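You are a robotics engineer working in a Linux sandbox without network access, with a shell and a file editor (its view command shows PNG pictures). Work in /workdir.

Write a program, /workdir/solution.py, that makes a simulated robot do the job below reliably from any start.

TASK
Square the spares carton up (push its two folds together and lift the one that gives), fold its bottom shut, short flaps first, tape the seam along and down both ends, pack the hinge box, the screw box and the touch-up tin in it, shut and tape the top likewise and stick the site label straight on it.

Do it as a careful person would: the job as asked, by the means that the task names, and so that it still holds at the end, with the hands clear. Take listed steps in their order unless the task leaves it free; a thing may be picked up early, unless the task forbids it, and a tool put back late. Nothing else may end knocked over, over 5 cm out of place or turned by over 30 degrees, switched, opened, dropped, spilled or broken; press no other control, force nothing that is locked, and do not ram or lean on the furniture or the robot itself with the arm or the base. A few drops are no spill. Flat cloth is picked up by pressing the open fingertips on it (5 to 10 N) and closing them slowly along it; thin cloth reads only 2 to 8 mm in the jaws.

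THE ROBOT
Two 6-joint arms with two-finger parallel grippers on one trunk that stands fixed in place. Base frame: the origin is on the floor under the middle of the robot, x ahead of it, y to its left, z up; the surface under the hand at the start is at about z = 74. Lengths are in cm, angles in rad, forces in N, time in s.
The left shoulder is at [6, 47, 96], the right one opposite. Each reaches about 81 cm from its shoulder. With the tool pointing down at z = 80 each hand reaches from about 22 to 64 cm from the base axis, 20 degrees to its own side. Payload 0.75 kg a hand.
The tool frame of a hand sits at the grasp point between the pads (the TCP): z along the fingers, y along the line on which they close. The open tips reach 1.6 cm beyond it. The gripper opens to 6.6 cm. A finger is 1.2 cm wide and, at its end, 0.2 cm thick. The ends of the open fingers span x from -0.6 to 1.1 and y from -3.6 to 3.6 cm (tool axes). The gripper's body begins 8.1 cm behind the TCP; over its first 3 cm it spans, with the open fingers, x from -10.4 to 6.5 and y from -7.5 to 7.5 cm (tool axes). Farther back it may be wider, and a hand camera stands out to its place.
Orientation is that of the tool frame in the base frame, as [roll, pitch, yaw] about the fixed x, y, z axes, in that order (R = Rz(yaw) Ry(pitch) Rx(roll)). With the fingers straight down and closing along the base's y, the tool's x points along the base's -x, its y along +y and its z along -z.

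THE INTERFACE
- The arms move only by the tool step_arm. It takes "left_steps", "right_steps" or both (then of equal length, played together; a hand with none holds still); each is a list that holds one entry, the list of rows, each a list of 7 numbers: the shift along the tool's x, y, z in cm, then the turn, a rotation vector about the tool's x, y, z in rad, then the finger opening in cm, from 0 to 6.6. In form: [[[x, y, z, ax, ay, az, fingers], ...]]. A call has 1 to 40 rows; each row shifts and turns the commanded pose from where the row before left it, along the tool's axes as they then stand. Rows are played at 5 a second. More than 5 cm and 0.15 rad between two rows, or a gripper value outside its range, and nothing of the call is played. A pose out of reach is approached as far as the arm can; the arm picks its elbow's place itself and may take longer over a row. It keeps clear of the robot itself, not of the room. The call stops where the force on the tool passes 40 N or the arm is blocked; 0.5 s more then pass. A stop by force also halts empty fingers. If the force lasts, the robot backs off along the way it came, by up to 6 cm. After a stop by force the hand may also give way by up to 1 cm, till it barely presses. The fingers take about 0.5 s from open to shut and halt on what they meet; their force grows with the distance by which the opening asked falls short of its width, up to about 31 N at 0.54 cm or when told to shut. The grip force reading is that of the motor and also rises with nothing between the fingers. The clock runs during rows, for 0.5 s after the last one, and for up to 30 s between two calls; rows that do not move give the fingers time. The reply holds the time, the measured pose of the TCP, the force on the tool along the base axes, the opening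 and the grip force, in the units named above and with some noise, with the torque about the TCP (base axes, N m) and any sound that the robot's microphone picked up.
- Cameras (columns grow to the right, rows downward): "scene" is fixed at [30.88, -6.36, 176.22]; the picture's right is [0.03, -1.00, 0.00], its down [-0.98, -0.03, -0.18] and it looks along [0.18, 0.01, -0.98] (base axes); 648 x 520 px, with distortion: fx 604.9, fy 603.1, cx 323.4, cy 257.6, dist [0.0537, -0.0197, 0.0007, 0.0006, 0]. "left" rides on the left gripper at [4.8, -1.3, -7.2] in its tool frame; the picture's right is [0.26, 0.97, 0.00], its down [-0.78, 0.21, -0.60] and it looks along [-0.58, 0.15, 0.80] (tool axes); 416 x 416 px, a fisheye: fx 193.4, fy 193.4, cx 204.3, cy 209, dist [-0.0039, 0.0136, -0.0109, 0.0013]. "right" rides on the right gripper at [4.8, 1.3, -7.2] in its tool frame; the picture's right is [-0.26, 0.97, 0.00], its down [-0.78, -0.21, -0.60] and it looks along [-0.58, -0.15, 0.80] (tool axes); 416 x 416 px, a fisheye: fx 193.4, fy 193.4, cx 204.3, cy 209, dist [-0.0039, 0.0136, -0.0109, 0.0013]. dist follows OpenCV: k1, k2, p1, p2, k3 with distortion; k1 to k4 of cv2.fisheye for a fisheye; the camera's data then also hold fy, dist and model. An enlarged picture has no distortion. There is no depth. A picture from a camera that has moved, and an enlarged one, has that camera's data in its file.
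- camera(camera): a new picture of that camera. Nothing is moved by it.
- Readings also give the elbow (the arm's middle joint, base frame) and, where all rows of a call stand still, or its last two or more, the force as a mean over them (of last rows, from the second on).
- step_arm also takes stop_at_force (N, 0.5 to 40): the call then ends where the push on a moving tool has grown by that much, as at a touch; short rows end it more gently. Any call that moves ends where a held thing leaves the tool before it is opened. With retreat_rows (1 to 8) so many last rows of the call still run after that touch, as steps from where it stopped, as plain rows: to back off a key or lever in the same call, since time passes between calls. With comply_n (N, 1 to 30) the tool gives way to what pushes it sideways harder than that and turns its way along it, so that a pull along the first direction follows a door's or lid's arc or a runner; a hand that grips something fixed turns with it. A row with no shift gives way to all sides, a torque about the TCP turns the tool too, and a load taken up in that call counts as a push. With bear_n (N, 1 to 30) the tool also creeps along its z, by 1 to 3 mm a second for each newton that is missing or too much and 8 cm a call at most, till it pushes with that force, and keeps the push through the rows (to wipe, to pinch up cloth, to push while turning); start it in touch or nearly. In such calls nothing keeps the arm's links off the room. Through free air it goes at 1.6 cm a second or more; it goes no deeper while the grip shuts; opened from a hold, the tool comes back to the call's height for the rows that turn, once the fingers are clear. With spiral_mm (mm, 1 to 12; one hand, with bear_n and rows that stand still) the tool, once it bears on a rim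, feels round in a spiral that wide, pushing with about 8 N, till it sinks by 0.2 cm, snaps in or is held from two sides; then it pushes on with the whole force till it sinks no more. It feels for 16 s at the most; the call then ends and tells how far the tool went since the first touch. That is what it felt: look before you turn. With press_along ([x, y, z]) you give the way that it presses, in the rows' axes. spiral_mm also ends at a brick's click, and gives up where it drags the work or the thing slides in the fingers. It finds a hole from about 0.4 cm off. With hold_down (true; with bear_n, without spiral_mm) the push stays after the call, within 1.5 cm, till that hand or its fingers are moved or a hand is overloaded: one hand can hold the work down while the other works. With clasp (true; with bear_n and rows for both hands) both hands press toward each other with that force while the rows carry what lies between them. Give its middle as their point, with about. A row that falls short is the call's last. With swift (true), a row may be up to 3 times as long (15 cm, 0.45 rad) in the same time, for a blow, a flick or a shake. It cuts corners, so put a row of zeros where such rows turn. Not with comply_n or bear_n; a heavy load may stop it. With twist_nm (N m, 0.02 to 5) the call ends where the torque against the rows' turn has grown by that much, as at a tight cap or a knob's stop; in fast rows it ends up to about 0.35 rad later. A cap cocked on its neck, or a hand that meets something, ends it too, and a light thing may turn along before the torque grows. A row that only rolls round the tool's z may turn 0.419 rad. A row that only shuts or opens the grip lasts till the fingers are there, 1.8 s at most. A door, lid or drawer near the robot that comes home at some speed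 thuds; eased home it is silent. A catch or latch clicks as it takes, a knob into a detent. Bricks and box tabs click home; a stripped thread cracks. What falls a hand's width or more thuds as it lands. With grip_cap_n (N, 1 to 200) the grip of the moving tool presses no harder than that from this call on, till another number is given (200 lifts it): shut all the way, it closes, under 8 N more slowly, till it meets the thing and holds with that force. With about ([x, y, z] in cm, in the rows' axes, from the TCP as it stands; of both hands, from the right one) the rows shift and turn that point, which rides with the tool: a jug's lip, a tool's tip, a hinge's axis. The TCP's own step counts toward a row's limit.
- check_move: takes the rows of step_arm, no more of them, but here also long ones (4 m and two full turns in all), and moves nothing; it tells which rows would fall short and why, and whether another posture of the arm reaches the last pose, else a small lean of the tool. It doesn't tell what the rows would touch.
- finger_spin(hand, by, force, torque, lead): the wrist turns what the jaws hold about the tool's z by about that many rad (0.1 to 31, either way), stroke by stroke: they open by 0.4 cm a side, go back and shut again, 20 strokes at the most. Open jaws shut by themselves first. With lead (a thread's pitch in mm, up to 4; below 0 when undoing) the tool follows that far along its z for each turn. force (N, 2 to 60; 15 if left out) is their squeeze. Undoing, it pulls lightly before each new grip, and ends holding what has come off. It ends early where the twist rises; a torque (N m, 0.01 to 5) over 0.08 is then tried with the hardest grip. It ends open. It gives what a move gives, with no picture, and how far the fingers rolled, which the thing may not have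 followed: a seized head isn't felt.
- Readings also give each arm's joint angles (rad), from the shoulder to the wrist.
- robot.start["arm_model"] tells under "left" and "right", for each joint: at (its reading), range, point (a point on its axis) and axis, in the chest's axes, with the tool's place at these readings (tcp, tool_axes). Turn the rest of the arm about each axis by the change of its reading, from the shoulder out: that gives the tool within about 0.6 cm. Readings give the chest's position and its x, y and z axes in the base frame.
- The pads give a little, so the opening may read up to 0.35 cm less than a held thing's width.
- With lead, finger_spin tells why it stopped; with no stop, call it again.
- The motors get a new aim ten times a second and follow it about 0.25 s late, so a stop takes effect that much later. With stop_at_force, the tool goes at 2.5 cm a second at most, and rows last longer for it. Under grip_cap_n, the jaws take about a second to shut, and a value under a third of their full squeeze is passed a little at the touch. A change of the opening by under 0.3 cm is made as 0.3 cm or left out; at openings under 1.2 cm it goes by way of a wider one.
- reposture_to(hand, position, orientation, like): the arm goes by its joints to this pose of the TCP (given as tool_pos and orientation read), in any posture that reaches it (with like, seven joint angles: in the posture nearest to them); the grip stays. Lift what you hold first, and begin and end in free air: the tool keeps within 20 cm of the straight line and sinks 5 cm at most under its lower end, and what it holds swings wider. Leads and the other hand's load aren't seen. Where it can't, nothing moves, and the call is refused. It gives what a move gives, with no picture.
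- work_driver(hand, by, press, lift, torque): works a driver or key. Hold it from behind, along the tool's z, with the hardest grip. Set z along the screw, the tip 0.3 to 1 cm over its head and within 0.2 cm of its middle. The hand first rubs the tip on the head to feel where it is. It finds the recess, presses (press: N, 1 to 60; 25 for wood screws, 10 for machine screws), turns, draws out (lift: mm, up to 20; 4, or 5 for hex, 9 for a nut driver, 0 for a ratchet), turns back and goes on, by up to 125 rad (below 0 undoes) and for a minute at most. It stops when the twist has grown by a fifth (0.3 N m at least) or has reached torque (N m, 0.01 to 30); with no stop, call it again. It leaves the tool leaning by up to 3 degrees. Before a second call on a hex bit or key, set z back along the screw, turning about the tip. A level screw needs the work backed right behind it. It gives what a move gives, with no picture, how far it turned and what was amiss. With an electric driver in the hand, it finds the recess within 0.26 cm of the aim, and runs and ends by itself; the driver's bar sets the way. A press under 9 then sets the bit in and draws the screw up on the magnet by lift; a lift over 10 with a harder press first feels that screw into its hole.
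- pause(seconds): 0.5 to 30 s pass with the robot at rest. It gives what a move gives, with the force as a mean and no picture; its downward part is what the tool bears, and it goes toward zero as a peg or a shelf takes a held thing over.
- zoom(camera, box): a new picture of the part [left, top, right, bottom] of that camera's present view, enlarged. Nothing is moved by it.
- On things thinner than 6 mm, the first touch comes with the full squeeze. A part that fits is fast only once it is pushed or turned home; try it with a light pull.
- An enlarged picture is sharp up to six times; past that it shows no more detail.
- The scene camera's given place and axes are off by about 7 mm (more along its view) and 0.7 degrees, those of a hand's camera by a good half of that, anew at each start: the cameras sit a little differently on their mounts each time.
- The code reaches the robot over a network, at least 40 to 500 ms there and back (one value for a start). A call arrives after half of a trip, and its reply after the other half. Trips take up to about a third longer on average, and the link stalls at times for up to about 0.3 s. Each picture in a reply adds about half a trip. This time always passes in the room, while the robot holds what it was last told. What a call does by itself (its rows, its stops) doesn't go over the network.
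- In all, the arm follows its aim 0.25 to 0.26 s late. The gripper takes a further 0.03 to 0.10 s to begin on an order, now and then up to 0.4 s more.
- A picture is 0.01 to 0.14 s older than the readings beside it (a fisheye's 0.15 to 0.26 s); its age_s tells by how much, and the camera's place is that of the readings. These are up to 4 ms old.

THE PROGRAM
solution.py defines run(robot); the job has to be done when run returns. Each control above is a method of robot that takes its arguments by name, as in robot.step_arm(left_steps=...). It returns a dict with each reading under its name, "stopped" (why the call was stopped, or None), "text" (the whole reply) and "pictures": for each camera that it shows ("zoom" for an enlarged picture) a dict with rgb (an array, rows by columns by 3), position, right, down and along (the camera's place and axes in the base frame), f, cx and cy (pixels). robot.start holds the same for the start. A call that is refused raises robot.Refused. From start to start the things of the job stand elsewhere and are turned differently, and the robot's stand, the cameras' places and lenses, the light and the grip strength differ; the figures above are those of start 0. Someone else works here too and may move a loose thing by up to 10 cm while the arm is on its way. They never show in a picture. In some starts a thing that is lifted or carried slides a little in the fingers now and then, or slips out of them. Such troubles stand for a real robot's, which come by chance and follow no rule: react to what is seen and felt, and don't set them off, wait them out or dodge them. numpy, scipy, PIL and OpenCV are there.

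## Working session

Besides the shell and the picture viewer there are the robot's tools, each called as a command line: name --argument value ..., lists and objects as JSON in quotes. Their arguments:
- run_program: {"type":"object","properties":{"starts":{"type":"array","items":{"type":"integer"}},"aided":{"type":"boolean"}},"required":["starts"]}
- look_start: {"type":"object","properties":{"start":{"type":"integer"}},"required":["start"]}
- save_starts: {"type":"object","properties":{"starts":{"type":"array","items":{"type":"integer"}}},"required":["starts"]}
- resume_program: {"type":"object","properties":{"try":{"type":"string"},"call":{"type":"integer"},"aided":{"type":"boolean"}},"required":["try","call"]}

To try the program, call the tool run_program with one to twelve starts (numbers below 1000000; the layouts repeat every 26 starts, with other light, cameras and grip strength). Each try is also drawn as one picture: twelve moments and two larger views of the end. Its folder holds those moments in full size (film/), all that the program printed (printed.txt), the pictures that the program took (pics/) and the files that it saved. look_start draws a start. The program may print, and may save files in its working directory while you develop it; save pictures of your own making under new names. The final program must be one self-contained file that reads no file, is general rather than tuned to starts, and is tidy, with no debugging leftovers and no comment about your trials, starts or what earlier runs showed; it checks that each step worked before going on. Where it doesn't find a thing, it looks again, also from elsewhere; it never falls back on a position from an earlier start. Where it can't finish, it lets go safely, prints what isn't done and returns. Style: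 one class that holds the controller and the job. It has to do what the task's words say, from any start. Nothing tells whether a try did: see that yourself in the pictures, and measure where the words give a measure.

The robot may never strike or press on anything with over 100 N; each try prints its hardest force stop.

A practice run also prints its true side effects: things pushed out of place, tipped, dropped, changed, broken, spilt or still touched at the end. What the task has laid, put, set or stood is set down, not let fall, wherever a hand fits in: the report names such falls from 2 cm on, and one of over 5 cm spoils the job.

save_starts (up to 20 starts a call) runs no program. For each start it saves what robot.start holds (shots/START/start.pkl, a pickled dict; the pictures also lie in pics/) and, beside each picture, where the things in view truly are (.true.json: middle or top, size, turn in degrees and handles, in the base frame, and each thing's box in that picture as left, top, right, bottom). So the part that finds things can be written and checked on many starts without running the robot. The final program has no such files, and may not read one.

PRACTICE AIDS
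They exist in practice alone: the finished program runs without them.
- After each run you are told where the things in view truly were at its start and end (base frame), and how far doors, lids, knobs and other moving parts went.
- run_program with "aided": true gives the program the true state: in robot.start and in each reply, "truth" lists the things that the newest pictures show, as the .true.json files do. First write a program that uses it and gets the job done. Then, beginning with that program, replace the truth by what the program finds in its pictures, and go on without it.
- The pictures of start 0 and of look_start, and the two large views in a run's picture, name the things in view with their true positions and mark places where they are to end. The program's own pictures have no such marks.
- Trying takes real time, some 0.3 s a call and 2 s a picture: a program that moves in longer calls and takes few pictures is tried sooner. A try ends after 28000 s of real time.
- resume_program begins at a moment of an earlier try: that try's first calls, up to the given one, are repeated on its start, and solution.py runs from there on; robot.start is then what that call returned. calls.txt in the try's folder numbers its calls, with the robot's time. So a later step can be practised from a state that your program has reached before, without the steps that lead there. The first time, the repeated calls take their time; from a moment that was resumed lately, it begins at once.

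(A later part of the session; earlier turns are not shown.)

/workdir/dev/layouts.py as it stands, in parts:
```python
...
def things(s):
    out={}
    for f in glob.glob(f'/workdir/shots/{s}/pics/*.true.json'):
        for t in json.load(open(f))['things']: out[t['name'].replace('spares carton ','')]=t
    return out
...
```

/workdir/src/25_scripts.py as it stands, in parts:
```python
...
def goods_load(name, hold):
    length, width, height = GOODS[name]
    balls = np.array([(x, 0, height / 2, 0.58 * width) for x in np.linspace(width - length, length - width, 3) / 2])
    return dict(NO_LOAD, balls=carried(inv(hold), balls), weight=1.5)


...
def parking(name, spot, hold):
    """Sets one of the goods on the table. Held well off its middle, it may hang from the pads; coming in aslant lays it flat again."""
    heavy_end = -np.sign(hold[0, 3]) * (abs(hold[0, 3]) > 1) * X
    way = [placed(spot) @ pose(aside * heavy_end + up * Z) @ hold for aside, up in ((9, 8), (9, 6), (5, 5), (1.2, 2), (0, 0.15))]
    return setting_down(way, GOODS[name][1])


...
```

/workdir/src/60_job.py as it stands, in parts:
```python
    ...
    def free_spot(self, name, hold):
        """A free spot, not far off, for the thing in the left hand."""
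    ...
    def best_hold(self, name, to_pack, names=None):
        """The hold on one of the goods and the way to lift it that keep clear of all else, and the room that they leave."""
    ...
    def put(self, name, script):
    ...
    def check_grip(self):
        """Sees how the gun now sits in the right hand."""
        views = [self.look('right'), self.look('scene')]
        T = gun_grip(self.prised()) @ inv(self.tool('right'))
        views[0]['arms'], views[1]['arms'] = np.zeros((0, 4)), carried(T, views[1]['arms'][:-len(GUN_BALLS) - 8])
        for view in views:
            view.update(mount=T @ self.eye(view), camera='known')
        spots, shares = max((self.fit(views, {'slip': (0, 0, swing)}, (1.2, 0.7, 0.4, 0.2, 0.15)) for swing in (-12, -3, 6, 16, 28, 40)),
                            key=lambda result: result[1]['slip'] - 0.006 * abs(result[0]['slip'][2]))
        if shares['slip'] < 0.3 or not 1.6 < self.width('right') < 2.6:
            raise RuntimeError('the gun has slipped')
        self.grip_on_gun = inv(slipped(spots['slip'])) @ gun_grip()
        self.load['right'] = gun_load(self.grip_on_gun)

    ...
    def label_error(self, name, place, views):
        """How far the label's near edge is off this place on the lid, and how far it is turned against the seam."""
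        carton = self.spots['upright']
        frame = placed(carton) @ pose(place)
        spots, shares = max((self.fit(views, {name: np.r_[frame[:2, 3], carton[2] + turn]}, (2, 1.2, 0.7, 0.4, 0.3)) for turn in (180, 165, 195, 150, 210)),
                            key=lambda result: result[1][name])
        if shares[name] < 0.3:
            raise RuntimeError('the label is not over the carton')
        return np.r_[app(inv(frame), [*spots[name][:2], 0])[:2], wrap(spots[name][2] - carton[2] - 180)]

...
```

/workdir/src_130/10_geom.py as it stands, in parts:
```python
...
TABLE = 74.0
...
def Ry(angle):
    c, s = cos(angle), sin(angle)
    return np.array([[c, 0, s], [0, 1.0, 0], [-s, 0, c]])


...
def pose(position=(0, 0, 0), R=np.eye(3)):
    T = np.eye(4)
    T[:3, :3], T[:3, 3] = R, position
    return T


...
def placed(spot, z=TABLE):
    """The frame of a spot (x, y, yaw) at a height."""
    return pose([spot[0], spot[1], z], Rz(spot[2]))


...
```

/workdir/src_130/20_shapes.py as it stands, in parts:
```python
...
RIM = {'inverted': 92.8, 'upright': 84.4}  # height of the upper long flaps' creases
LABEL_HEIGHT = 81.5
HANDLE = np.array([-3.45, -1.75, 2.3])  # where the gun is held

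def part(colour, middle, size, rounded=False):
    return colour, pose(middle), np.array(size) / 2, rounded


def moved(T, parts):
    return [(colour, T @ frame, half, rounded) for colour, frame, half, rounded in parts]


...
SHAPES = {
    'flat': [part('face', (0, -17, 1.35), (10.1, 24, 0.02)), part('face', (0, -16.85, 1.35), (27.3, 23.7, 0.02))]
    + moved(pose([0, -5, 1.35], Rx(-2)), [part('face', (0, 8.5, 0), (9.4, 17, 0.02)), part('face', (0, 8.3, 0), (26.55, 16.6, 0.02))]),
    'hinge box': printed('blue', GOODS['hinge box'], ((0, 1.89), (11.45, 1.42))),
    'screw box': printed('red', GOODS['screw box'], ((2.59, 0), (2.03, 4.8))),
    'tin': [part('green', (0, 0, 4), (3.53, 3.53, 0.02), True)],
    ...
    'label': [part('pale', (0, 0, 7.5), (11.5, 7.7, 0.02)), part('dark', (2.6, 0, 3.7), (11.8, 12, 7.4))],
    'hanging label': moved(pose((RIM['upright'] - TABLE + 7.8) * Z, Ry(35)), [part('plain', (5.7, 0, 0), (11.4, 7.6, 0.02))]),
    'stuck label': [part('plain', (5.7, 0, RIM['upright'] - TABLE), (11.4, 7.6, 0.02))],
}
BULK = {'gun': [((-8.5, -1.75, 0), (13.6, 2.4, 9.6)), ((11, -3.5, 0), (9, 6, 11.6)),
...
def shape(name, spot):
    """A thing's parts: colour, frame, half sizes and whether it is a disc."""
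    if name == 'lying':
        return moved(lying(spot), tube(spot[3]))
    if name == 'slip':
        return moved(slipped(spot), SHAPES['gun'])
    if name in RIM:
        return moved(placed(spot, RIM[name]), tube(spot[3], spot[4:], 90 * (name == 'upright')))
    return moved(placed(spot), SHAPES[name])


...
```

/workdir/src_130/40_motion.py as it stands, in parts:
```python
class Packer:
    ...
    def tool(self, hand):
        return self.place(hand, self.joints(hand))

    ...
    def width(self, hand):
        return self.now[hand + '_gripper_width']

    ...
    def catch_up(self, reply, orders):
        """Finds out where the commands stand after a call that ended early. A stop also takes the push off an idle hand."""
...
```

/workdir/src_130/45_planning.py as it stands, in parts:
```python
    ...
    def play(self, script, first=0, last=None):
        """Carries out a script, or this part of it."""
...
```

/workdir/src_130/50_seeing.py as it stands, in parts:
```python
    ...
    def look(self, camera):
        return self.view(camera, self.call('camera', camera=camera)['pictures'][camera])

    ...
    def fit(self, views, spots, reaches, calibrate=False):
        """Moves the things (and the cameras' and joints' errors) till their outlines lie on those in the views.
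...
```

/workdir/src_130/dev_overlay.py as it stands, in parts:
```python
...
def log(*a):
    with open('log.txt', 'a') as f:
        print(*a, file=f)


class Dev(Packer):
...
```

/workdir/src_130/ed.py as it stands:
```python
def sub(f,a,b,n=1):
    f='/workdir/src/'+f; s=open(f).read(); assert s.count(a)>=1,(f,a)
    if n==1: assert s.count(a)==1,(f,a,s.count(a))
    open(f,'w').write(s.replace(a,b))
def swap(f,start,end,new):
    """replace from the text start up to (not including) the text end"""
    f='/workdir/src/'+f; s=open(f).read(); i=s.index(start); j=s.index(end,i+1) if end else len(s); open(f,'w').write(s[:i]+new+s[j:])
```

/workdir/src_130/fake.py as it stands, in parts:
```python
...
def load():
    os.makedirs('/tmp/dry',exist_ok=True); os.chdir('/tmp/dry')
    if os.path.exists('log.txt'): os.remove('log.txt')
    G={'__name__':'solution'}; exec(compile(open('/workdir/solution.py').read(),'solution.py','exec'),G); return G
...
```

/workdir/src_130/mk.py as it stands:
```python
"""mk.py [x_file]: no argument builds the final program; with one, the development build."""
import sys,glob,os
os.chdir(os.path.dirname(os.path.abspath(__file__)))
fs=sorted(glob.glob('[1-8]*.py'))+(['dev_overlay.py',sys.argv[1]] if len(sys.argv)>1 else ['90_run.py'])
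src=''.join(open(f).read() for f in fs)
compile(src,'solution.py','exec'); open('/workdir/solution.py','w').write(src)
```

```bash
cd /workdir/src; cat 50_seeing.py; cat 40_motion.py
```

```text
    # ------------------------------------------------------------ looking

    def view(self, camera, picture):
        """A picture with what is needed to measure in it."""
        if camera not in self.grey:
            self.grey[camera] = table_grey(picture)
        arms = [self.balls(h, self.joints(h), self.width(h)) for h in HANDS if h != camera]
        if camera in HANDS:
            arms.append(carried(self.tool(camera), finger_balls(self.width(camera)) * [1, 1, 1, 1.35]))
        view = {'camera': camera, 'picture': picture, 'image': balanced(picture, self.grey[camera]),
                'arms': np.vstack(arms), 'mount': camera_pose(picture)}
        if camera in HANDS:
            view.update(motors=self.motors(camera), mount=inv(self.reading(camera)) @ view['mount'])
        return view

    def look(self, camera):
        return self.view(camera, self.call('camera', camera=camera)['pictures'][camera])

    def looks(self, name):
        """Views by the scene camera and by each empty hand that is near the thing."""
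        near = [h for h in HANDS if self.load[h] is NO_LOAD and norm(self.aim(h)[:2, 3] - self.spots[name][:2]) < 42]
        self.latest = [self.look(camera) for camera in (*near, 'scene')]
        return self.latest

    def eye(self, view, error=None):
        """Where the camera of a view truly was."""
        camera = view['camera']
        error = self.errors[camera] if error is None else error
        T = view['mount'] @ offset(error[-6:])
        return footing(camera, error) @ fk(camera, view['motors'] + error[:6]) @ T if camera in HANDS else T

    def overhead(self, views, points, names):
        """The maps of the named colours at these points, blended from all views, and the weight that each view has at each point."""
        sums, weights = dict.fromkeys(names, 0), []
        for view in views:
            eye = self.eye(view)
            maps, way = colours(view, project(view['picture'], eye, points)), eye[:3, 3] - points
            weight = maps['known'] * ramp(way[..., 2] / norm(way), 0.55, 0.9) * (way @ eye[:3, 2] < 0)
            weights.append(np.float32(weight * ~hidden(eye[:3, 3], points, view['arms']) * np.minimum(view['picture']['f'] / norm(way), 10)))
            for c in names:
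                sums[c] = sums[c] + (maps[c].T * weights[-1].T).T
        return {c: np.float32(sums[c].T / (sum(weights).T + 0.05)).T for c in names}, np.array(weights)

    def table_edge(self, views, points, contrast):
        """The first row of these points on the table's plane at which the table ends in a straight line, or the view does."""
        maps, weights = self.overhead(views, points, ['rgb'])
        balls = np.insert(points.reshape(-1, 3), 3, 2.5, axis=1)
        bare = np.min([gaps(balls, self.obstacles[name]) for name in ('carton', 'label', 'gun', *GOODS)], axis=0) > 0
        usable = (weights.sum(axis=0) > 1) & bare.reshape(points.shape[:2])
        change = np.ma.masked_array(maps['rgb'][4:] - maps['rgb'][:-4], np.dstack([~(usable[4:] & usable[:-4])] * 3))
        strength = norm(np.ma.median(change, axis=1).filled(1))
        return points[3 + np.argmax(np.r_[strength, 1] > contrast), 0]

    def seam(self, view, rim):
        """The dark line between the long flaps: how plain it is, how far it lies off the rim's middle and how far it is turned."""
        best, across = (0, 0, 0), np.arange(-50, 51) * 0.06
        maps, weights = self.overhead([view], app(rim, grid(np.arange(-44, 45) / 4, across, 0)), ['rgb', 'card'])
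        light = maps['rgb'].mean(axis=2) + 0.05
        beside, card = (np.minimum(np.roll(a, 7, 1), np.roll(a, -7, 1)) for a in (light, maps['card'] * (weights[0] > 0.3)))
        groove = np.clip(1 - light / beside, 0, 0.5) * card
        for turn in np.arange(-7, 7.1, 0.25):
            line = sum(np.roll(row, -round((i - 44) / 4 * sin(turn) / 0.06)) for i, row in enumerate(groove)) / 4
            best = max(best, (line.max() - np.median(line), across[line.argmax()], turn))
        return best

    def match(self, views, name, spot, reach, turns):
        """The best match of a thing within reach (cm) of a spot and at these turns from it: its score, up to 1, and its spot."""
        parts = shape(name, spot)
        height = max(p[1][2, 3] for p in parts)
        radius = max(norm(p[1][:2, 3] - spot[:2]) + norm(p[2]) for p in parts) + 2
        step = max(0.3, radius / 50)
        inner, outer = (np.arange(-int(r / step), int(r / step) + 1) * step for r in (radius, radius + reach))
        maps, weights = self.overhead(views, grid(spot[0] + outer, spot[1] + outer, height), {p[0] for p in parts} - {'any'})
        unseen = np.float32(0.35 * ramp(weights.sum(axis=0), 0.5, 0))
        origin = np.average([self.eye(view)[:3, 3] for view in views], axis=0, weights=weights.sum(axis=(1, 2)) + 1e-9)
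        best = (-1, spot)
        for turn in turns:
            turned = np.r_[spot[:2], spot[2] + turn, spot[3:]]
            seen, score = cast(origin, grid(spot[0] + inner, spot[1] + inner, height), shape(name, turned)), 0
            for colour, values in maps.items():
                inside = seen == colour
                around = (cv2.blur(np.float32(inside), (9, 9)) > 0.1) & ~inside & (seen != 'any')
                template = np.float32(inside / max(1, inside.sum()) - around / max(1, around.sum()))
                score = score + cv2.matchTemplate(values + unseen, template, cv2.TM_CCORR) / len(maps)
            where = np.array(np.unravel_index(score.argmax(), score.shape))
            if score.max() > best[0]:
                best = (float(score.max()), np.r_[turned[:2] + (where - (len(score) - 1) / 2) * step, turned[2:]])
        return best

    def fit(self, views, spots, reaches, calibrate=False):
        """Moves the things (and the cameras' and joints' errors) till their outlines lie on those in the views.

        Gives the spots, and for each thing the share of its outline that the better views show there.
        """
        state = {name: np.array(spot, float) for name, spot in spots.items()}
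        prior = {name: (spot.copy(), spread(spot)) for name, spot in state.items()}
        for camera in {view['camera'] for view in views} if calibrate else ():
            state[camera] = self.errors[camera].copy()
            prior[camera] = (0, ERROR_SPREAD[camera in HANDS])
        ends = np.cumsum([0] + [len(x) for x in state.values()])
        columns = {key: slice(a, b) for key, a, b in zip(state, ends, ends[1:])}
        for reach in reaches:
            bodies = {name: [shape(name, state[name] + d) for d in nudges(prior[name][1])] for name in spots}
            slopes, misses, noise, shares = [], [], [], {name: [0.0] for name in spots}
            for view in views:
                camera, picture = view['camera'], view['picture']
                eyes = [self.eye(view, state[camera] + d) for d in nudges(prior[camera][1])] if calibrate else [self.eye(view)]
                for name, body in bodies.items():
                    index, local, found, normal, count = outline(view, eyes[0], body[0], reach)
                    if len(index) < 4:
                        continue
                    points = [placed_points(parts, index, local) for parts in body]
                    slope = np.zeros((len(index), ends[-1]))
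                    for key, pairs in ((name, [(eyes[0], p) for p in points]), (camera, [(e, points[0]) for e in eyes])):
                        miss = np.column_stack([((project(picture, *pair) - found) * normal).sum(axis=1) for pair in pairs])
                        if key in columns:
                            slope[:, columns[key]] = (miss[:, 1:] - miss[:, :1]) / NUDGE
                    pixel = norm(points[0] - eyes[0][:3, 3]) / picture['f']
                    slopes.append(slope), misses.append(miss[:, 0]), noise.append(np.hypot(0.4, max(0.06, reach / 5) / pixel))
                    shares[name].append((np.abs(miss[:, 0]) < np.hypot(0.8, 0.2 / pixel)).sum() / max(count, 20))
            if not slopes:
                return spots, dict.fromkeys(spots, 0.0)
            noise = np.concatenate(noise)
            slope, miss = np.vstack(slopes) / noise[:, None], np.concatenate(misses) / noise
            drift, step = np.concatenate([(state[key] - prior[key][0]) / prior[key][1] for key in state]), np.zeros(ends[-1])
            for _ in range(8):
                weighted = slope.T / (1 + (miss + slope @ step) ** 2) / 6
                step = -np.linalg.solve(weighted @ slope + np.eye(ends[-1]), weighted @ miss + drift)
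            for key in state:
                state[key] += step[columns[key]] * prior[key][1]
        for camera in state.keys() - spots.keys():
            if camera in HANDS:
                self.q[camera] = self.q[camera] + (state[camera] - self.errors[camera])[:6]
            self.errors[camera] = state[camera]
        return {name: state[name] for name in spots}, {name: sorted(found)[-1 - len(found) // 5] for name, found in shares.items()}

class Packer:
    """Drives the two soft arms in true space, looks at the work and does the job."""

    def __init__(self, robot):
        self.robot, self.now = robot, robot.start
        self.errors = {'left': np.zeros(18), 'right': np.zeros(18), 'scene': np.zeros(6), 'known': np.zeros(6)}
        self.q = {h: self.joints(h) for h in HANDS}
        self.sent = {h: pose(self.reading(h)[:3, 3], DOWN) for h in HANDS}
        self.jaw = {h: 6.6 for h in HANDS}
        self.trail = {h: np.zeros(6) for h in HANDS}
        self.push = {h: np.zeros(3) for h in HANDS}
        self.load = {h: NO_LOAD for h in HANDS}
        self.obstacles, self.planned = dict(STAND), {}
        self.grey, self.spots, self.stations = {}, {}, {}
        self.edges, self.zone, self.grip_on_gun, self.grip_on_label = None, np.zeros((0, 4)), None, None
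        self.state, self.possible, self.in_hand = 'flat', (), None
        self.latest, self.heard, self.parked = [], [], []
        self.rest, self.random = dict.fromkeys(HANDS, REST), np.random.default_rng(0)

    # ------------------------------------------------------------ readings

    def call(self, name, **arguments):
        try:
            reply = getattr(self.robot, name)(**arguments)
        except self.robot.Refused as refusal:
            raise RuntimeError(f'{name} was refused: {refusal}')
        if 'left_tool_pos' in reply:
            self.now = reply
        self.heard += re.findall(r'\w+', ' '.join(re.findall('heard: (.*)', reply['text'])))
        return reply

    def reading(self, hand):
        return pose(self.now[hand + '_tool_pos'], Rotation.from_euler('xyz', self.now[hand + '_orientation']).as_matrix())

    def motors(self, hand):
        rough = np.delete(self.now[hand + '_joint angles'], 2)
        return ik_near(hand, self.reading(hand), rough)[0] if abs(rough[4]) > 0.1 and rough[2] > 0.3 else rough

    def joints(self, hand):
        return self.motors(hand) + self.errors[hand][:6]

    def place(self, hand, q):
        return footing(hand, self.errors[hand]) @ fk(hand, q)

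    def tool(self, hand):
        return self.place(hand, self.joints(hand))

    def aim(self, hand):
        return self.place(hand, self.q[hand])

    def width(self, hand):
        return self.now[hand + '_gripper_width']

    # ------------------------------------------------------------ moving

    def room(self, hand, q):
        """How far the nearest joint is from its stop."""
        motors = q - self.errors[hand][:6]
        return min((motors - LIMITS[:, 0]).min(), (LIMITS[:, 1] - motors).min())

    def posture(self, hand, T, flipped=False, near=None):
        T = inv(footing(hand, self.errors[hand])) @ T
        q, spare = ik(hand, T, flipped) if near is None else ik_near(hand, T, near)
        if spare < 0.15 or self.room(hand, q) < 0.02:
            raise RuntimeError(f'the {hand} hand cannot reach {T[:3, 3].round()}')
        return q

    def rows(self, keys, pushes, speed):
        """For each hand, rows of joint angles and push that run through its key poses (straight) or key postures."""
        paths = {h: [np.r_[self.q[h], self.push[h]]] for h in keys}
        for i in range(max(map(len, keys.values()))):
            count, excess = 1, 2
            while excess > 1.001:
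                parts, excess = {}, 0
                for h in keys:
                    goal, q, push = keys[h][min(i, len(keys[h]) - 1)], paths[h][-1][:6], paths[h][-1][6:]
                    qs = [q]
                    for t in np.arange(1, count + 1) / count:
                        qs.append(q + (goal - q) * t if goal.ndim == 1 else self.posture(h, blend(self.place(h, q), goal, t), near=qs[-1]))
                    final = fk(h, qs[-1])[:3, :3].T @ pushes[h][min(i, len(pushes[h]) - 1)] if h in pushes else push
                    parts[h] = np.hstack([qs, np.linspace(push, final, count + 1)])[1:]
                    excess = max(excess, norm(final - push) / count / 2.5)
                    for a, b in zip(qs, qs[1:]):
                        step, turn = apart(fk(h, a), fk(h, b))
                        excess = max(excess, step / min(speed / 5, 3.8), turn / min(speed / 60, 0.115), np.abs(b - a).max() / 0.2)
                if count > 300:
                    raise RuntimeError('a path runs through a singular posture')
                count = max(count + 1, math.ceil(count * excess))
            for h in keys:
                paths[h] += list(parts[h])
        return paths

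    def order(self, hand, row, change):
        """The pose to ask for so that the soft arm comes to rest at the row's joint angles with the row's push."""
        q, load = row[:6], self.load[hand]
        self.trail[hand] = np.clip(self.trail[hand] + change[:6] / 0.003, -1, 1)
        down = TRAIL_DOWN + np.eye(6)[1] * 0.028 * max(0.0, math.sin(q[1] + CRANK + 0.1))
        friction = self.trail[hand] * np.where(self.trail[hand] > 0, TRAIL_UP, down)
        bend = give(hand, q, row[6:], load['point']) + give(hand, q, load['weight'] * fk(hand, q)[2, :3], load['middle'])
        return fk(hand, q - self.errors[hand][:6] + bend + friction)

    def move(self, left=None, right=None, speed=18.0, jaws=None, push=None, wait=0, steady=False, **options):
        """Moves through poses or postures; push gives the force that each hand is to exert at each of them.

        A steady move does not help the joints over their friction where they turn back, as that makes the hand hop.
        """
        keys = {h: [k] if isinstance(k, np.ndarray) else list(k) for h, k in zip(HANDS, (left, right)) if k is not None}
        pushes = {h: np.atleast_2d(force) for h, force in (push or {}).items()}
        for h in [*(jaws or {}), *pushes]:
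            keys.setdefault(h, [self.q[h]])
        paths = {h: path + path[-1:] * wait for h, path in self.rows(keys, pushes, speed).items()}
        self.jaw.update(jaws or {})
        total = min(map(len, paths.values())) - 1
        for first in range(0, total, 40):
            last = min(total, first + 40)
            orders, steps = {h: [self.sent[h]] for h in paths}, {h + '_steps': [[]] for h in paths}
            for (h, path), i in itertools.product(paths.items(), range(first, last)):
                A, B = orders[h][-1], self.order(h, path[i + 1], (path[i + 1] - path[i]) * (not steady))
                step, turn = apart(A, B)
                orders[h].append(blend(A, B, 1 / max(1, step / 4.95, turn / 0.149)))
                D = inv(A) @ orders[h][-1]
                steps[h + '_steps'][0].append(np.r_[D[:3, 3], rotvec(D[:3, :3]), self.jaw[h]].tolist())
            reply = self.call('step_arm', **steps, **options)
            if reply['stopped'] or 'out of reach' in reply['text']:
                self.catch_up(reply, orders)
                raise RuntimeError('a move ended early: ' + (reply['stopped'] or 'out of reach'))
            for h, path in paths.items():
                self.sent[h], self.q[h], self.push[h] = orders[h][-1], path[last][:6], path[last][6:]

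    def catch_up(self, reply, orders):
        """Finds out where the commands stand after a call that ended early. A stop also takes the push off an idle hand."""
        for h in HANDS:
            here = self.reading(h)
            if 'now the measured one' in reply['text'] or reply['stopped'] and h not in orders:
                self.sent[h] = here
            elif h in orders:
                way = [blend(A, B, t) for A, B in zip(orders[h], orders[h][1:]) for t in np.linspace(0, 1, 11)]
                self.sent[h] = min(way, key=lambda T: np.dot(apart(T, here), (1, 3)))
            else:
                continue
            self.q[h], self.push[h] = self.joints(h), np.zeros(3)

    def relax(self, *hands):
        self.move(push={h: np.zeros(3) for h in hands})

    def settle(self, *hands):
        """In free air: takes what the hands are off their aim out of the moves that follow."""
        for h in hands:
            self.sent[h] = self.reading(h) @ inv(fk(h, self.q[h] - self.errors[h][:6])) @ self.sent[h]

    def reposture(self, hand, q):
        """Goes by the joints, as a wrist has to in order to flip over."""
        motors = q - self.errors[hand][:6]
        T = fk(hand, motors)
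        reply = self.call('reposture_to', hand=hand, position=T[:3, 3].tolist(), like=np.insert(motors, 2, 0).tolist(),
                          orientation=Rotation.from_matrix(T[:3, :3]).as_euler('xyz').tolist())
        if reply['stopped']:
            self.catch_up(reply, {hand: [self.reading(hand)] * 2})
            raise RuntimeError('a move ended early: ' + reply['stopped'])
        self.sent[hand], self.q[hand] = T, q

    # ------------------------------------------------------------ finding a free way

    def balls(self, hand, q, jaw=None, load=None):
        T, elbow, wrist = links(hand, q)
        own = np.vstack([hand_balls(hand, self.jaw[hand] if jaw is None else jaw), (load or self.load[hand])['balls']])
        forearm = np.column_stack([np.linspace(wrist, elbow, 8), np.full(8, 3.6)])
        return carried(footing(hand, self.errors[hand]), np.vstack([carried(T, own), forearm]))

    def route(self, hand, goal, jaw, margin=2.5):
        """Postures up to the goal that keep clear of everything known, less so only near a tight start or end."""
        start, other = self.q[hand], self.balls(OTHER[hand], self.q[OTHER[hand]])
        low, high = LIMITS.T + self.errors[hand][:6] + [[0.1], [-0.1]]
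        (low if goal[4] > 0 else high)[4] = math.copysign(0.25, goal[4])
        low[2] = min(1, start[2], goal[2]) - 0.1  # with a straight elbow, friction reads as a great force

        def body(q):
            return self.balls(hand, q, jaw)

        def distances(balls):
            return np.array([gap_between(balls, other)] + [gap(balls, o) for o in self.obstacles.values()])

        def dip(q):
            return abs(fk(hand, q)[2, 2])

        load, ends = self.load[hand], [(body(q), distances(body(q)) - 0.25) for q in (start, goal)]
        steepest, weakest = max(load['dip'], dip(start) + 0.04, dip(goal) + 0.04), min(0, strength(hand, start, load['weight']))

        def free(q):
            balls = body(q)
            need = np.min([slack + 0.2 * norm((balls - end)[:, :3]).max() for end, slack in ends], axis=0)
            return np.all(distances(balls) >= np.minimum(need, margin)) and strength(hand, q, load['weight']) > weakest and dip(q) <= steepest

        def clear(a, b):
            count = math.ceil((norm((body(a) - body(b))[:, :3]).max() + 5 * np.abs(a - b).max()) / 1.5) + 1
            return all(free(a + (b - a) * i / count) for i in sorted(range(1, count + 1), key=lambda i: i * 0.618 % 1))

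        def tree(q):
            T = fk(hand, q)
            ways = [[q]]
            for step in (-4 * T[:3, 2], -8 * T[:3, 2], 6 * Z, 12 * Z, 22 * Z, 8 * Z - 5 * T[:3, 2],
                         8 * unit(shoulder(hand) - T[:3, 3]) - 8 * T[:3, 2]):
                out, spare = ik_near(hand, shifted(T, step), q)
                if spare > 1 and np.all(out > low) and np.all(out < high) and clear(q, out):
                    ways.append([q, out])
            return ways

        def shortcut(way):
            if len(way) == 1:
                return []
            i = next(i for i in range(len(way) - 1, 0, -1) if i == 1 or clear(way[0], way[i]))
            return [way[i]] + shortcut(way[i:])

        if clear(start, goal):
            return [goal]
        trees, random = (tree(start), tree(goal)), self.random
        for a, b in sorted(itertools.product(*trees), key=lambda pair: np.abs(pair[0][-1] - pair[1][-1]) @ SWEEP):
            if clear(a[-1], b[-1]):
                return shortcut(a + b[::-1])
        for i in range(1500):
            aim = np.clip(start + random.random() * (goal - start) + random.normal(0, 0.25 + i / 1500, 6), low, high)
            way = min(trees[i % 2], key=lambda w: np.abs(w[-1] - aim) @ SWEEP)
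            new = way[-1] + (aim - way[-1]) * min(1, 25 / (np.abs(way[-1] - aim) @ SWEEP))
            if clear(way[-1], new):
                trees[i % 2].append(way + [new])
                for rest in sorted(trees[1 - i % 2], key=lambda w: np.abs(w[-1] - new) @ SWEEP)[:2]:
                    if clear(new, rest[-1]):
                        return shortcut((way + [new] + rest[::-1])[::-1 if i % 2 else 1])
        raise RuntimeError(f'no free way for the {hand} hand')

    def travel(self, hand, goal, jaw=None, **options):
        """Goes through free air to a pose or posture, round all that is known."""
        goal = goal if goal.ndim == 1 else self.posture(hand, goal)
        jaw = self.jaw[hand] if jaw is None else jaw
        if goal[4] * self.q[hand][4] < 0:
            roll, bend = (goal + self.q[hand])[[3, 5]] / 2, 0.3 * np.sign(goal[4])
            self.travel(hand, np.array([0.35, -0.6, 2.1, roll[0], -bend, roll[1]]), jaw)
            self.reposture(hand, np.array([0.35, -0.6, 2.1, roll[0], bend, roll[1]]))
        self.move(**{hand: self.route(hand, goal, max(jaw, self.jaw[hand]))}, jaws={hand: jaw}, wait=1, **options)
        self.settle(hand)
```

```bash
cd /workdir/src; grep -n "def spread" -A8 30_vision.py; grep -n "def change" -A6 *.py | head -20; grep -n "def taking" -A40 25_scripts.py; cat /tmp/lb.py; sed -n 150,300p 60_job.py
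```

```text
173:def spread(spot):
174-    """How far each value of a spot may be off; a carton with all its flaps shut has a fixed shape."""
175-    return np.array([3, 3, 10, 1.5, 0.1, 0.1, 0.1, 0.1] if min(spot[4:], default=0) > 89 else [3.0, 3, 10, 6, 15, 15, 15, 15])[:len(spot)]
176-
177-
178-def nudges(spreads):
179-    return np.vstack([0 * spreads, NUDGE * np.diag(spreads)])
180-
10_geom.py:88:def change(spot, other):
10_geom.py-89-    """How far two spots differ, a turn of five degrees counting as a centimetre."""
10_geom.py-90-    return norm([spot[0] - other[0], spot[1] - other[1], wrap(spot[2] - other[2]) / 5])
10_geom.py-91-
10_geom.py-92-
10_geom.py-93-def inv(T):
10_geom.py-94-    return pose(-T[:3, :3].T @ T[:3, 3], T[:3, :3].T)
419:def taking(name, spot, hold, draw, tilt):
420-    """The left hand takes one of the goods with this hold and lifts it, after drawing it aside. Tilted, it reaches farther."""
421-    T = placed(spot, TABLE + abs(tilt) / 30) @ hold @ pose(tilt / 64 * Y, Rx(tilt))
422-    box = np.array(list(itertools.product(np.linspace(-0.5, 0.5, 5), (-0.5, 0.5), (0.5, 1)))) * GOODS[name]
423-    return [dict(left=shifted(T, 9 * Z), jaws={'left': 6.6}, free=True), dict(left=shifted(T, 4.5 * Z), speed=8, settle=['left']),
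424-            dict(left=T, speed=8, stop_at_force=18),
425-            dict(jaws={'left': 0}, wait=6, grip_cap_n=15),
426-            dict(left=[shifted(T, draw + 0.6 * Z), shifted(T, draw + 8 * Z)], speed=10, passes=app(placed(spot), box) + draw + 2 * Z)]
427-
428-
429-def goods_hold(name, along, turn, pitch):
430-    return pose(R=Rz(turn)) @ pose([along, 0, GOODS[name][2] - 1.2], axes(X * sin(pitch) - Z * cos(pitch), -X))
431-
432-
433-def goods_load(name, hold):
434-    length, width, height = GOODS[name]
435-    balls = np.array([(x, 0, height / 2, 0.58 * width) for x in np.linspace(width - length, length - width, 3) / 2])
436-    return dict(NO_LOAD, balls=carried(inv(hold), balls), weight=1.5)
437-
438-
439-def setting_down(way, width):
440-    """The left hand lowers what it holds through these poses, lets go and goes back the same way."""
441-    return [dict(left=way[0], free=True), dict(left=way[1:-1], speed=10), dict(left=way[-1], speed=4),
442-            dict(left=way[-1], jaws={'left': width + 1.1}, wait=3, load=NO_LOAD),
443-            dict(left=[back(way[-1], 3), *way[-3::-1]], speed=10)]
444-
445-
446-def parking(name, spot, hold):
447-    """Sets one of the goods on the table. Held well off its middle, it may hang from the pads; coming in aslant lays it flat again."""
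448-    heavy_end = -np.sign(hold[0, 3]) * (abs(hold[0, 3]) > 1) * X
449-    way = [placed(spot) @ pose(aside * heavy_end + up * Z) @ hold for aside, up in ((9, 8), (9, 6), (5, 5), (1.2, 2), (0, 0.15))]
450-    return setting_down(way, GOODS[name][1])
451-
452-
453-def packing(name, spot, height=2.4):
454-    """Lowers one of the goods, held at this height over its bottom, between the upright flaps."""
455-    def hand(share, up):
456-        along, roll = np.multiply(PLACES[name], share)
457-        place = [along, np.interp(up, (2, 6, 12, 20), (-2.2, -2.5, -2.7, -1.6)), up + height * cos(roll) + GOODS[name][1] / 2 * abs(sin(roll))]
458-        return placed(spot, TABLE + 1) @ pose(place, Ry(-roll) @ Rz(-90) @ axes(X * sin(PITCH) - Z * cos(PITCH), -X))
459-    return setting_down([hand(0, 20), hand(0.3, 12), hand(0.9, 6), hand(1, 2), hand(1, 0)], GOODS[name][1])
exec(open('/workdir/src/vz.py').read())
import re
base_shape=shape; base_spread=spread
MODE=0
def shape(name,spot):
    if name!='hanging label' or MODE==0: return base_shape(name,spot)
    F=placed(spot,RIM['upright']+7.8)
    if MODE==1: return moved(F@pose(R=Ry(spot[3])),[part('plain',(5.7,0,0),(11.4,7.6,0.02))])
    if MODE==2: return moved(F@pose(R=Ry(spot[3])@Rx(spot[4]/3)),[part('plain',(5.7,0,0),(11.4,7.6,0.02))])
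rows=[]
for d in sorted(glob.glob('/workdir/runs/1[12][0-9]_start*')):
    if not os.path.exists(d+'/log.txt') or not os.path.exists(d+'/dump'): continue
    L=open(d+'/log.txt').read(); m=re.findall(r'label stuck label \[(.*)\] true yaw (\S+)',L)
    if not m or m[-1][1]=='None': continue
    ds=[pickle.load(open(f,'rb')) for f in sorted(glob.glob(d+'/dump/*.pkl'))[-12:]]; ds=[x for x in ds if x['where'].startswith('lay_label')]
    if not ds: continue
    ds=[x for x in ds if x['calls']>=ds[-1]['calls']-1]
    b=Packer(R0(ds[0]['now'])); b.errors=ds[0]['errors']; b.grey=ds[0]['grey']; b.spots=ds[-1]['spots']; b.load['left']=LABEL_LOAD; vs=[]
    for x in ds: b.now=x['now']; vs.append(b.view(x['src'],x['pic']))
    c=b.spots['upright']; fr=placed(c)@pose(LABEL_START); out=[]; ex=[]
    for MODE,more in ((0,[]),(1,[35]),(2,[35,0])):
        sp,sh=b.fit(vs,{'hanging label':np.r_[fr[:2,3],c[2]+180,more]},(2,1.2,.7,.4,.3)); v=sp['hanging label']; out.append(wrap(v[2]-c[2]-180)); ex+=[*v[3:],sh['hanging label']]
    side=[round(float(unit(app(inv(fr),b.eye(v)[:3,3])-18*Z)[1]),2) for v in vs]
    st=float(m[-1][0].split()[-1]); rows.append([float(m[-1][1]),st,*out]); print(d[14:],np.round(rows[-1],1),np.round(ex,1),side)
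R=np.array(rows); print('true',R[:,0].mean(),R[:,0].std()); D=R[:,:1]-R[:,1:]; print(D.mean(0),D.std(0),np.abs(D).max(0))
    def lever(self):
        """Pushes the folds together and lifts the right one. Pushed too low, it does not give; too high, the pad slips over it."""
        def span():
            return norm(app(self.tool('left'), [0.6, 0, 1.6]) - app(self.tool('right'), BLADE))
        height = 1.0
        for _ in range(8):
            self.bring_flat()
            self.make_room(squaring(self.spots['flat'], self.stations['square'][3]))
            self.play(self.approach('flat', lambda: squeezing(self.spots['flat'], height)))
            spot, shut = self.spots['flat'], span()
            if shut > 39.5:
                self.play(levering(spot))
                if 37.8 < span() < shut - 0.9:
                    return np.r_[spot, 35]
                self.play(lowering(spot), 0, 1)
            height += 0.11 if span() > 39.5 else -0.14
            self.play(lowering(spot), 1)
            self.withdraw()
        raise RuntimeError('the flat carton does not give')

    def square_up(self):
        def script():
            steps = propping(self.spots['lying'])
            if self.margins(steps, FIXED).min() < -0.8:
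                raise RuntimeError('there is no room for the hands by the half open carton')
            return steps
        if self.state == 'lying' and self.spots['lying'][3] < 12:
            self.note('flat', self.spots['lying'][:3])
        if self.state == 'flat':
            spot = self.lever()
        elif self.spots['lying'][3] > 55:
            return
        else:
            self.play(self.approach('lying', script))
            spot = self.spots['lying']
        aside = self.choose(squaring, [(spot[:3], aside) for aside in range(13)], FIXED)[0][1]
        if self.transform(raising(spot, aside), 'lying', np.r_[beside(spot, aside)[:3], 75])[3] < 55:
            raise RuntimeError('the carton did not stay open')

    def transform(self, script, state, spot):
        """Plays a script that is to leave the carton in another state at this spot, and finds it there."""
        self.spots[state], self.possible = spot, (self.state, state)
        self.play(script)
        self.note(state, spot)
        self.withdraw()
        if self.identify() != state:
            raise RuntimeError(f'the carton is still {self.state}')
        return self.spots[state]

    def review(self, state, spot):
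        """Takes the hands away and finds the carton, which should now be in this state at this spot."""
        self.note(state, spot)
        self.withdraw()
        return self.locate(state)

    def inspect(self, along, across):
        """Finds the shut carton with the right hand's camera aimed at this point of its lid."""
        self.travel('right', self.above('right', app(placed(self.spots[self.state], RIM[self.state]), [along, across, 0])), 6.6)
        return self.locate(self.state)

    def stand_up(self):
        def script(style):
            return standing_up(self.spots['lying'], style[:3], station, style[3])
        home, station = self.stations['square'][:3], self.stations['crease', 'inverted']
        if self.state == 'lying':
            for slack in (0.5, 0.8, 1.1):
                if abs(self.spots['lying'][1] - home[1]) < 1.5 or self.serves(self.spots['lying'], home, gripping, slack):
                    break
                self.play(self.approach('lying', lambda: shoving(self.spots['lying'], home)))
                self.review('lying', np.r_[home, self.spots['lying'][3]])
            style = self.arrange(script, (*station[3:], PINCH))
            self.transform(self.approach('lying', lambda: script(style)), 'inverted', np.r_[station[:3], 90, 0, 0, 0, 0])

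    def carry(self, purpose, splay=0):
        """Brings the open carton to its station for this purpose."""
        def script():
            return self.best(functools.partial(carrying, state, self.spots[state], station, splay), zip((35, 45, 55)))
        state, station = self.state, self.stations[purpose, self.state]
        for tolerance in (1, 1.3, 2):
            if change(self.spots[state], station) < tolerance:
                return
            self.play(self.approach(state, script))
            self.review(state, np.r_[station[:3], self.spots[state][3:]])
        raise RuntimeError('the carton does not stay where it is put')

    def fold_shorts(self):
        state = self.state
        self.carry('crease')
        self.play(self.approach(state, lambda: creasing(state, self.spots[state])))
        spot = self.review(state, np.r_[self.spots[state][:4], [RESTING[state]] * 2, self.spots[state][6:]])
        points = [app(flap(placed(spot, RIM[state]), i, RESTING[state]), [along, 0, 4]) for i in (0, 1) for along in (-3, 0, 3)]
        self.confirm('lit card', points, 'the short flaps did not stay down')

    def fold_longs(self):
        """Folds the long flaps over the short ones; the left hand goes on holding them."""
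        state = self.state
        if self.spots[state][7] < 20:
            self.carry('shut')
            self.play(self.approach(state, lambda: tucking(placed(self.spots[state], RIM[state]))))
            if self.locate(state, np.r_[self.spots[state][:4], 82, 82, 0, 30])[7] < 20:
                raise RuntimeError('the first long flap did not go over the short ones')
        spot = self.spots[state]
        self.note(state, np.r_[spot[:6], 25, 40])
        self.play(self.best(closing, itertools.product([placed(spot, RIM[state])], (38, 42, 46), (45, 37, 30), (15, 0, 25))))
        self.note(state, np.r_[spot[:3], [90] * 5])
        self.find_seam()

    def find_seam(self):
        state = self.state
        rim = placed(self.inspect(-6, 2), RIM[state])
        for side in (-1, 1):
            self.confirm('lit card', app(rim, [(x, side * y, 0) for x in (-2, 0) for y in (1, 2)]), 'the long flaps are not shut')
        plain, across, turn = max(self.seam(view, rim) for view in self.latest if view['camera'] != 'left')
        if plain > 2:
            self.note(state, self.spots[state] + np.r_[across * rim[:2, 1], turn, [0] * 5])

    def turn_over(self):
        def script(spot):
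            return flipping(spot, station)

        def across(spot):
            return self.best(sliding, itertools.product([spot], [station], (0, -12, 12), (32, 42, 22)))

        def along(spot):
            return drawing('inverted', spot, station)
        station = self.stations['flip']
        if self.state == 'inverted':
            for slack, shifting in ((0.8, across), (0.9, along), (1, across), (1.2, along)):
                if self.serves(self.spots['inverted'], station, script, slack):
                    break
                self.play(self.approach('inverted', lambda: shifting(self.spots['inverted'])))
                self.review('inverted', np.r_[station, [90] * 5])
            self.make_room(script(self.spots['inverted']))
            self.transform(self.approach('inverted', lambda: script(self.spots['inverted'])), 'upright', np.r_[station, 90, 0, 0, 0, 0])
        self.carry('crease', SPLAY)

    def pack(self, name):
        if np.any(np.abs(app(inv(placed(self.spots['upright'])), placed(self.spots[name])[:3, 3])) > (11, 7.5, 1)):
            self.carry('crease')
            hold = self.pick(name, True)
            self.put(name, self.approach('upright', lambda: packing(name, self.spots['upright'], hold[2, 3])))
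        del self.obstacles[name]

    # ------------------------------------------------------------ tape and label

    def take_gun(self):
        self.set_gun_right()
        steps = self.approach('gun', lambda: self.best(fetching, itertools.product([self.spots['gun']], TWISTS, ROLLS), NEAR_GUN), 'right')
        if change(self.spots['gun'], self.stations['gun']) > 5:  # someone has given it a new place
            self.stations['gun'] = self.spots['gun']
        self.play(steps, 1, 5)
```

```bash
cd /workdir/src; cat x_job.py; cat st.sh; sed -n 1,120p dev_overlay.py | cut -c1-220; sed -n 48,66p ../runs/131_start194048/calls.txt | cut -c1-200
```

```text
REPLAN, PEEK = False, True
LOST = ()
Dev.TRACE = ()


def run(robot):
    import traceback
    b = Dev(robot, STATE)
    if STATE and FIRST > 1 and REPLAN: b.plan(); log(b.stations)
    if STATE and STATE.endswith('t.pkl') and STATE[-6].isdigit(): b.fold_longs = lambda: (b.__dict__.pop('fold_longs'), b.find_seam())
    if STATE and FIRST > 1: b.stations.setdefault('gun', b.stations.get(('gun', 'inverted'), b.spots['gun']))
    if STATE and LOST:
        b.now = robot.start; b.catch_up({'text': 'now the measured one'}, {}); b.jaw['right'] = 0; b.obstacles.pop('gun', None); b.let_go(LOST)
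    try:
        b.work()
    except KeyboardInterrupt:
        pass
    except Exception as e:
        log('FAILED', repr(e), [(t.name, t.lineno) for t in traceback.extract_tb(e.__traceback__)][1:])


STATE, FIRST, LAST = None, 0, 3
#!/bin/bash
# st.sh RUN_DIR|- STATE_NAME FIRST LAST : build the dev program resuming from a saved state
cd /workdir/src; s=None; [ "$1" != - ] && s="'/workdir/runs/$1/$2.pkl'" && grep "^== $2 " ../runs/$1/log.txt
sed -i "s|^STATE, FIRST, LAST = .*|STATE, FIRST, LAST = $s, $3, $4|" x_job.py; python3 mk.py x_job.py

# ================================================================ development overlay
import os, pickle, sys, time
np.set_printoptions(precision=2, suppress=True, linewidth=220)


def log(*a):
    with open('log.txt', 'a') as f:
        print(*a, file=f)


class Dev(Packer):
    TRACE = ()
    share = []

    def __init__(self, robot, state=None):
        self.calls, self.things, self.stage = 0, {}, ''
        if state:
            self.robot = robot
            self.__dict__.update(pickle.load(open(state, 'rb'))); self.errors['known'] = np.zeros(6); self.heard = []
            self.load = {h: NO_LOAD if not len(l['balls']) else l if l['weight'] else LABEL_LOAD for h, l in self.load.items()}
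            self.__dict__.setdefault('planned', {}); self.__dict__.setdefault('rest', dict.fromkeys(HANDS, REST)); self.obstacles.update(STAND)
            self.latest = []; self.__dict__.setdefault('parked', []); self.__dict__.setdefault('random', np.random.default_rng(0)); self.__dict__.setdefault('possible', ()); self.__dict__.setdefault('in_hand', None); sel
        else:
            super().__init__(robot)
            self.truths(robot.start)
        self.number = -1

    def save(self, name):
        d = {k: v for k, v in self.__dict__.items() if k not in ('robot', 'script', 'latest')}
        d['now'] = {k: v for k, v in self.now.items() if k != 'pictures'}
        pickle.dump(d, open(name + '.pkl', 'wb'))
        log(f'== {name} call {self.calls} t {self.now["time"]:.0f}')

    def truths(self, r):
        for t in r.get('truth', []):
            self.things[t['name'].replace('spares carton ', '')] = dict(t, call=self.calls)

    def where(self):
        f, out = sys._getframe(2), []
        while f:
            if f.f_code.co_name not in ('call', 'move', 'travel', 'grip', 'relax', 'where', 'run', 'look', 'looks', '<listcomp>', 'wrapped', 'play', 'approach', 'withdraw', '<module>', '<lambda>') and 'solution' in f.f_c
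                out.append(f'{f.f_code.co_name}:{f.f_lineno}')
            f = f.f_back
        return out[0] if out else ''

    def call(self, name, **k):
        self.calls += 1
        r = super().call(name, **k)
        self.truths(r)
        if name in ('camera', 'zoom'):
            for cam, p in r['pictures'].items():
                os.makedirs('dump', exist_ok=True)
                pickle.dump(dict(pic=p, src=k['camera'], now={a: v for a, v in self.now.items() if a != 'pictures'}, things=self.things, errors=self.errors,
                                 grey=self.grey, spots=self.spots, where=self.where(), calls=self.calls), open(f'dump/{self.calls:04d}_{k["camera"]}.pkl', 'wb'))
        else:
            extra = [l for l in r['text'].split('\n') if l and not l.startswith(('left_', 'right_', 'time', 'chest', 'left joints', 'right joints', 'stops so far'))]
            if extra:
                log('  NOTE', self.calls, ' | '.join(extra)[:230])
        return r

    def play(self, script, first=0, last=None):
        w = self.why(script)
        if w and w != self.__dict__.get('script'): log('  tight', self.where(), w)
        self.script = w
        super().play(script, first, last)

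    def report(self, e):
        import traceback
        log('TROUBLE', e, [(t.name, t.lineno) for t in traceback.extract_tb(getattr(e, '__traceback__', None)) if t.name not in ('attempt', 'move', 'play')])
        self.call('camera', camera='scene'); self.angles()
        self.mishaps = self.__dict__.get('mishaps', []) + [(self.number, str(e)[:30])]
        if self.mishaps.count(self.mishaps[-1]) > 2: log('FAILED repeatedly'); raise KeyboardInterrupt

    def confirm(self, colour, points, complaint):
        maps, weights = self.overhead(self.latest, np.array([points]), [colour])
        log('  confirm', colour, ''.join('-' if w < .3 else str(min(9, int(m * 10))) for m, w in zip(maps[colour][0], weights.sum(axis=0)[0])))
        super().confirm(colour, points, complaint)

    def seam(self, view, rim):
        r = super().seam(view, rim); log('  seam', view['camera'], np.round(r, 2)); return r

    def label_error(self, name, place, views):
        self.share = []
        try: e = super().label_error(name, place, views)
        finally: log('  label shares', np.round([s[name] for s in self.share], 2))
        t, c = self.things.get('site label'), self.things.get('inside')
        log('  label', name, e.round(1), 'true yaw', t and c and round(wrap(t['yaw'] + 90 - c['yaw'], 180), 1))
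        return e

    def attempt(self, step, check, hands=HANDS, tries=5):
        name = '_'.join([step.func.__name__, step.args[0].split()[0]]) if hasattr(step, 'func') else step.__name__
        if hands != HANDS:
            self.save(f'{self.number}t')
            return super().attempt(step, check, hands, tries)
        self.number += 1
        if self.number < FIRST: return
        if self.number >= LAST: raise KeyboardInterrupt
        import resource; log(f'#### {self.number} {name} t={self.now["time"]:.0f} cpu={time.process_time():.0f} mem={resource.getrusage(resource.RUSAGE_SELF).ru_maxrss // 1024}')
        try: super().attempt(step, check, hands, tries)
        except Exception as e:
            self.report(e); log('FAILED', name); raise
        self.angles(); self.save(str(self.number + 1))
        if name == 'plan': log(self.edges, self.stations)

    def band(self, view, points):
        maps, weights = self.overhead([view], app(placed(self.spots[self.state], RIM[self.state]), points), ['rosy']); w = weights[0].min(axis=1)
        log('  band', view['camera'], points[0, 0, 0], *[f'{1000 * c:.0f}' if k > .4 else '-' for c, k in zip(maps['rosy'] @ (.5, .5, -.5, -.5), w)], 'w', w.min().round(1))
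        return super().band(view, points)

    def why(b, script, lim=0.6):
        out = {}
        def put(k, v):
            if v < lim: out[k] = min(out.get(k, 9), round(float(v), 1))
        post, _, _ = b.trace(script)
        for h in HANDS:
            q = None; jaw = b.jaw[h]; load = b.load[h]
            for n, st in enumerate(script):
                jaw = st.get('jaws', {}).get(h, jaw); ps = st.get(h, [])
                for T in [ps] if isinstance(ps, np.ndarray) else ps:
48 98.3 s step_arm
49 98.3 s camera
50 98.5 s camera
51 112.7 s step_arm
52 113.9 s step_arm
53 114.0 s camera
54 114.9 s step_arm
55 117.3 s step_arm
56 119.7 s step_arm
57 121.3 s step_arm
58 126.6 s step_arm
59 128.0 s step_arm
60 129.2 s step_arm
61 130.8 s step_arm
62 131.6 s step_arm
63 132.8 s step_arm
64 134.2 s step_arm
65 135.8 s step_arm
66 137.2 s step_arm
```

```bash
cd /workdir/src; cat > /tmp/e1.py <<'E'
from ed import *
sub('20_shapes.py', """    'hanging label': moved(pose((RIM['upright'] - TABLE + 7.8) * Z, Ry(35)), [part('plain', (5.7, 0, 0), (11.4, 7.6, 0.02))]),
    'stuck label': [part('plain', (5.7, 0, RIM['upright'] - TABLE), (11.4, 7.6, 0.02))],
""", """    'hanging label': [part('plain', (5.7, 0, 0), (11.4, 7.6, 0.02))],
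    'stuck label': [part('plain', (5.7, 0, RIM['upright'] - TABLE), (11.4, 7.6, 0.02))],
""")
sub('20_shapes.py', """    if name in RIM:
""", """    if name == 'hanging label':
        return moved(placed(spot, RIM['upright'] + 7.8) @ pose(R=Ry(spot[3])), SHAPES[name])
    if name in RIM:
""")
sub('20_shapes.py', """LABEL_HEIGHT = 81.5
""", """LABEL_HEIGHT, LABEL_DROOP = 81.5, 32
""")
sub('60_job.py', """        spots, shares = max((self.fit(views, {name: np.r_[frame[:2, 3], carton[2] + turn]}, (2, 1.2, 0.7, 0.4, 0.3)) for turn in (180, 165, 195, 150, 210)),
                            key=lambda result: result[1][name])
""", """        guesses = [{name: np.r_[frame[:2, 3], carton[2] + turn, LABEL_DROOP]} for turn in (180, 165, 195, 150, 210)]
        spots, shares = max((self.fit(views, guess, (2, 1.2, 0.7, 0.4, 0.3)) for guess in guesses), key=lambda result: result[1][name])
""")
sub('60_job.py', """        if shares['slip'] < 0.3 or not 1.6 < self.width('right') < 2.6:""", """        if shares['slip'] < 0.3 or not 1.6 < self.width('right') < 2.9:""")
E
PYTHONPATH=. python3 /tmp/e1.py; grep -n "def placed" -A5 10_geom.py
cat > x_hang.py <<'E'

def run(robot):
    b = Dev(robot, '/workdir/runs/134_start194048/2.pkl')
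    name = 'hinge box'
    style = b.best_hold(name, False)[0]; log(style)
    b.now = robot.start; b.catch_up({'text': 'now the measured one'}, {}); b.jaw['left'] = 0
    hold = style[0]
    del b.obstacles[name]
    b.in_hand, b.load['left'] = (name, hold), goods_load(name, hold)
    b.look('left'); log(b.things.get(name)); log(b.tool('left'))
    sc = parking(name, b.free_spot(name, hold), hold)
    b.play(sc, 0, 1); b.look('left'); b.look('scene'); log(b.things.get(name))
    b.put(name, sc); b.look('left'); b.look('scene'); log(b.things.get(name), b.spots[name])


STATE, FIRST, LAST = None, 0, 3
E
python3 mk.py x_hang.py
```

```text
83:def placed(spot, z=TABLE):
84-    """The frame of a spot (x, y, yaw) at a height."""
85-    return pose([spot[0], spot[1], z], Rz(spot[2]))
86-
87-
88-def change(spot, other):
```

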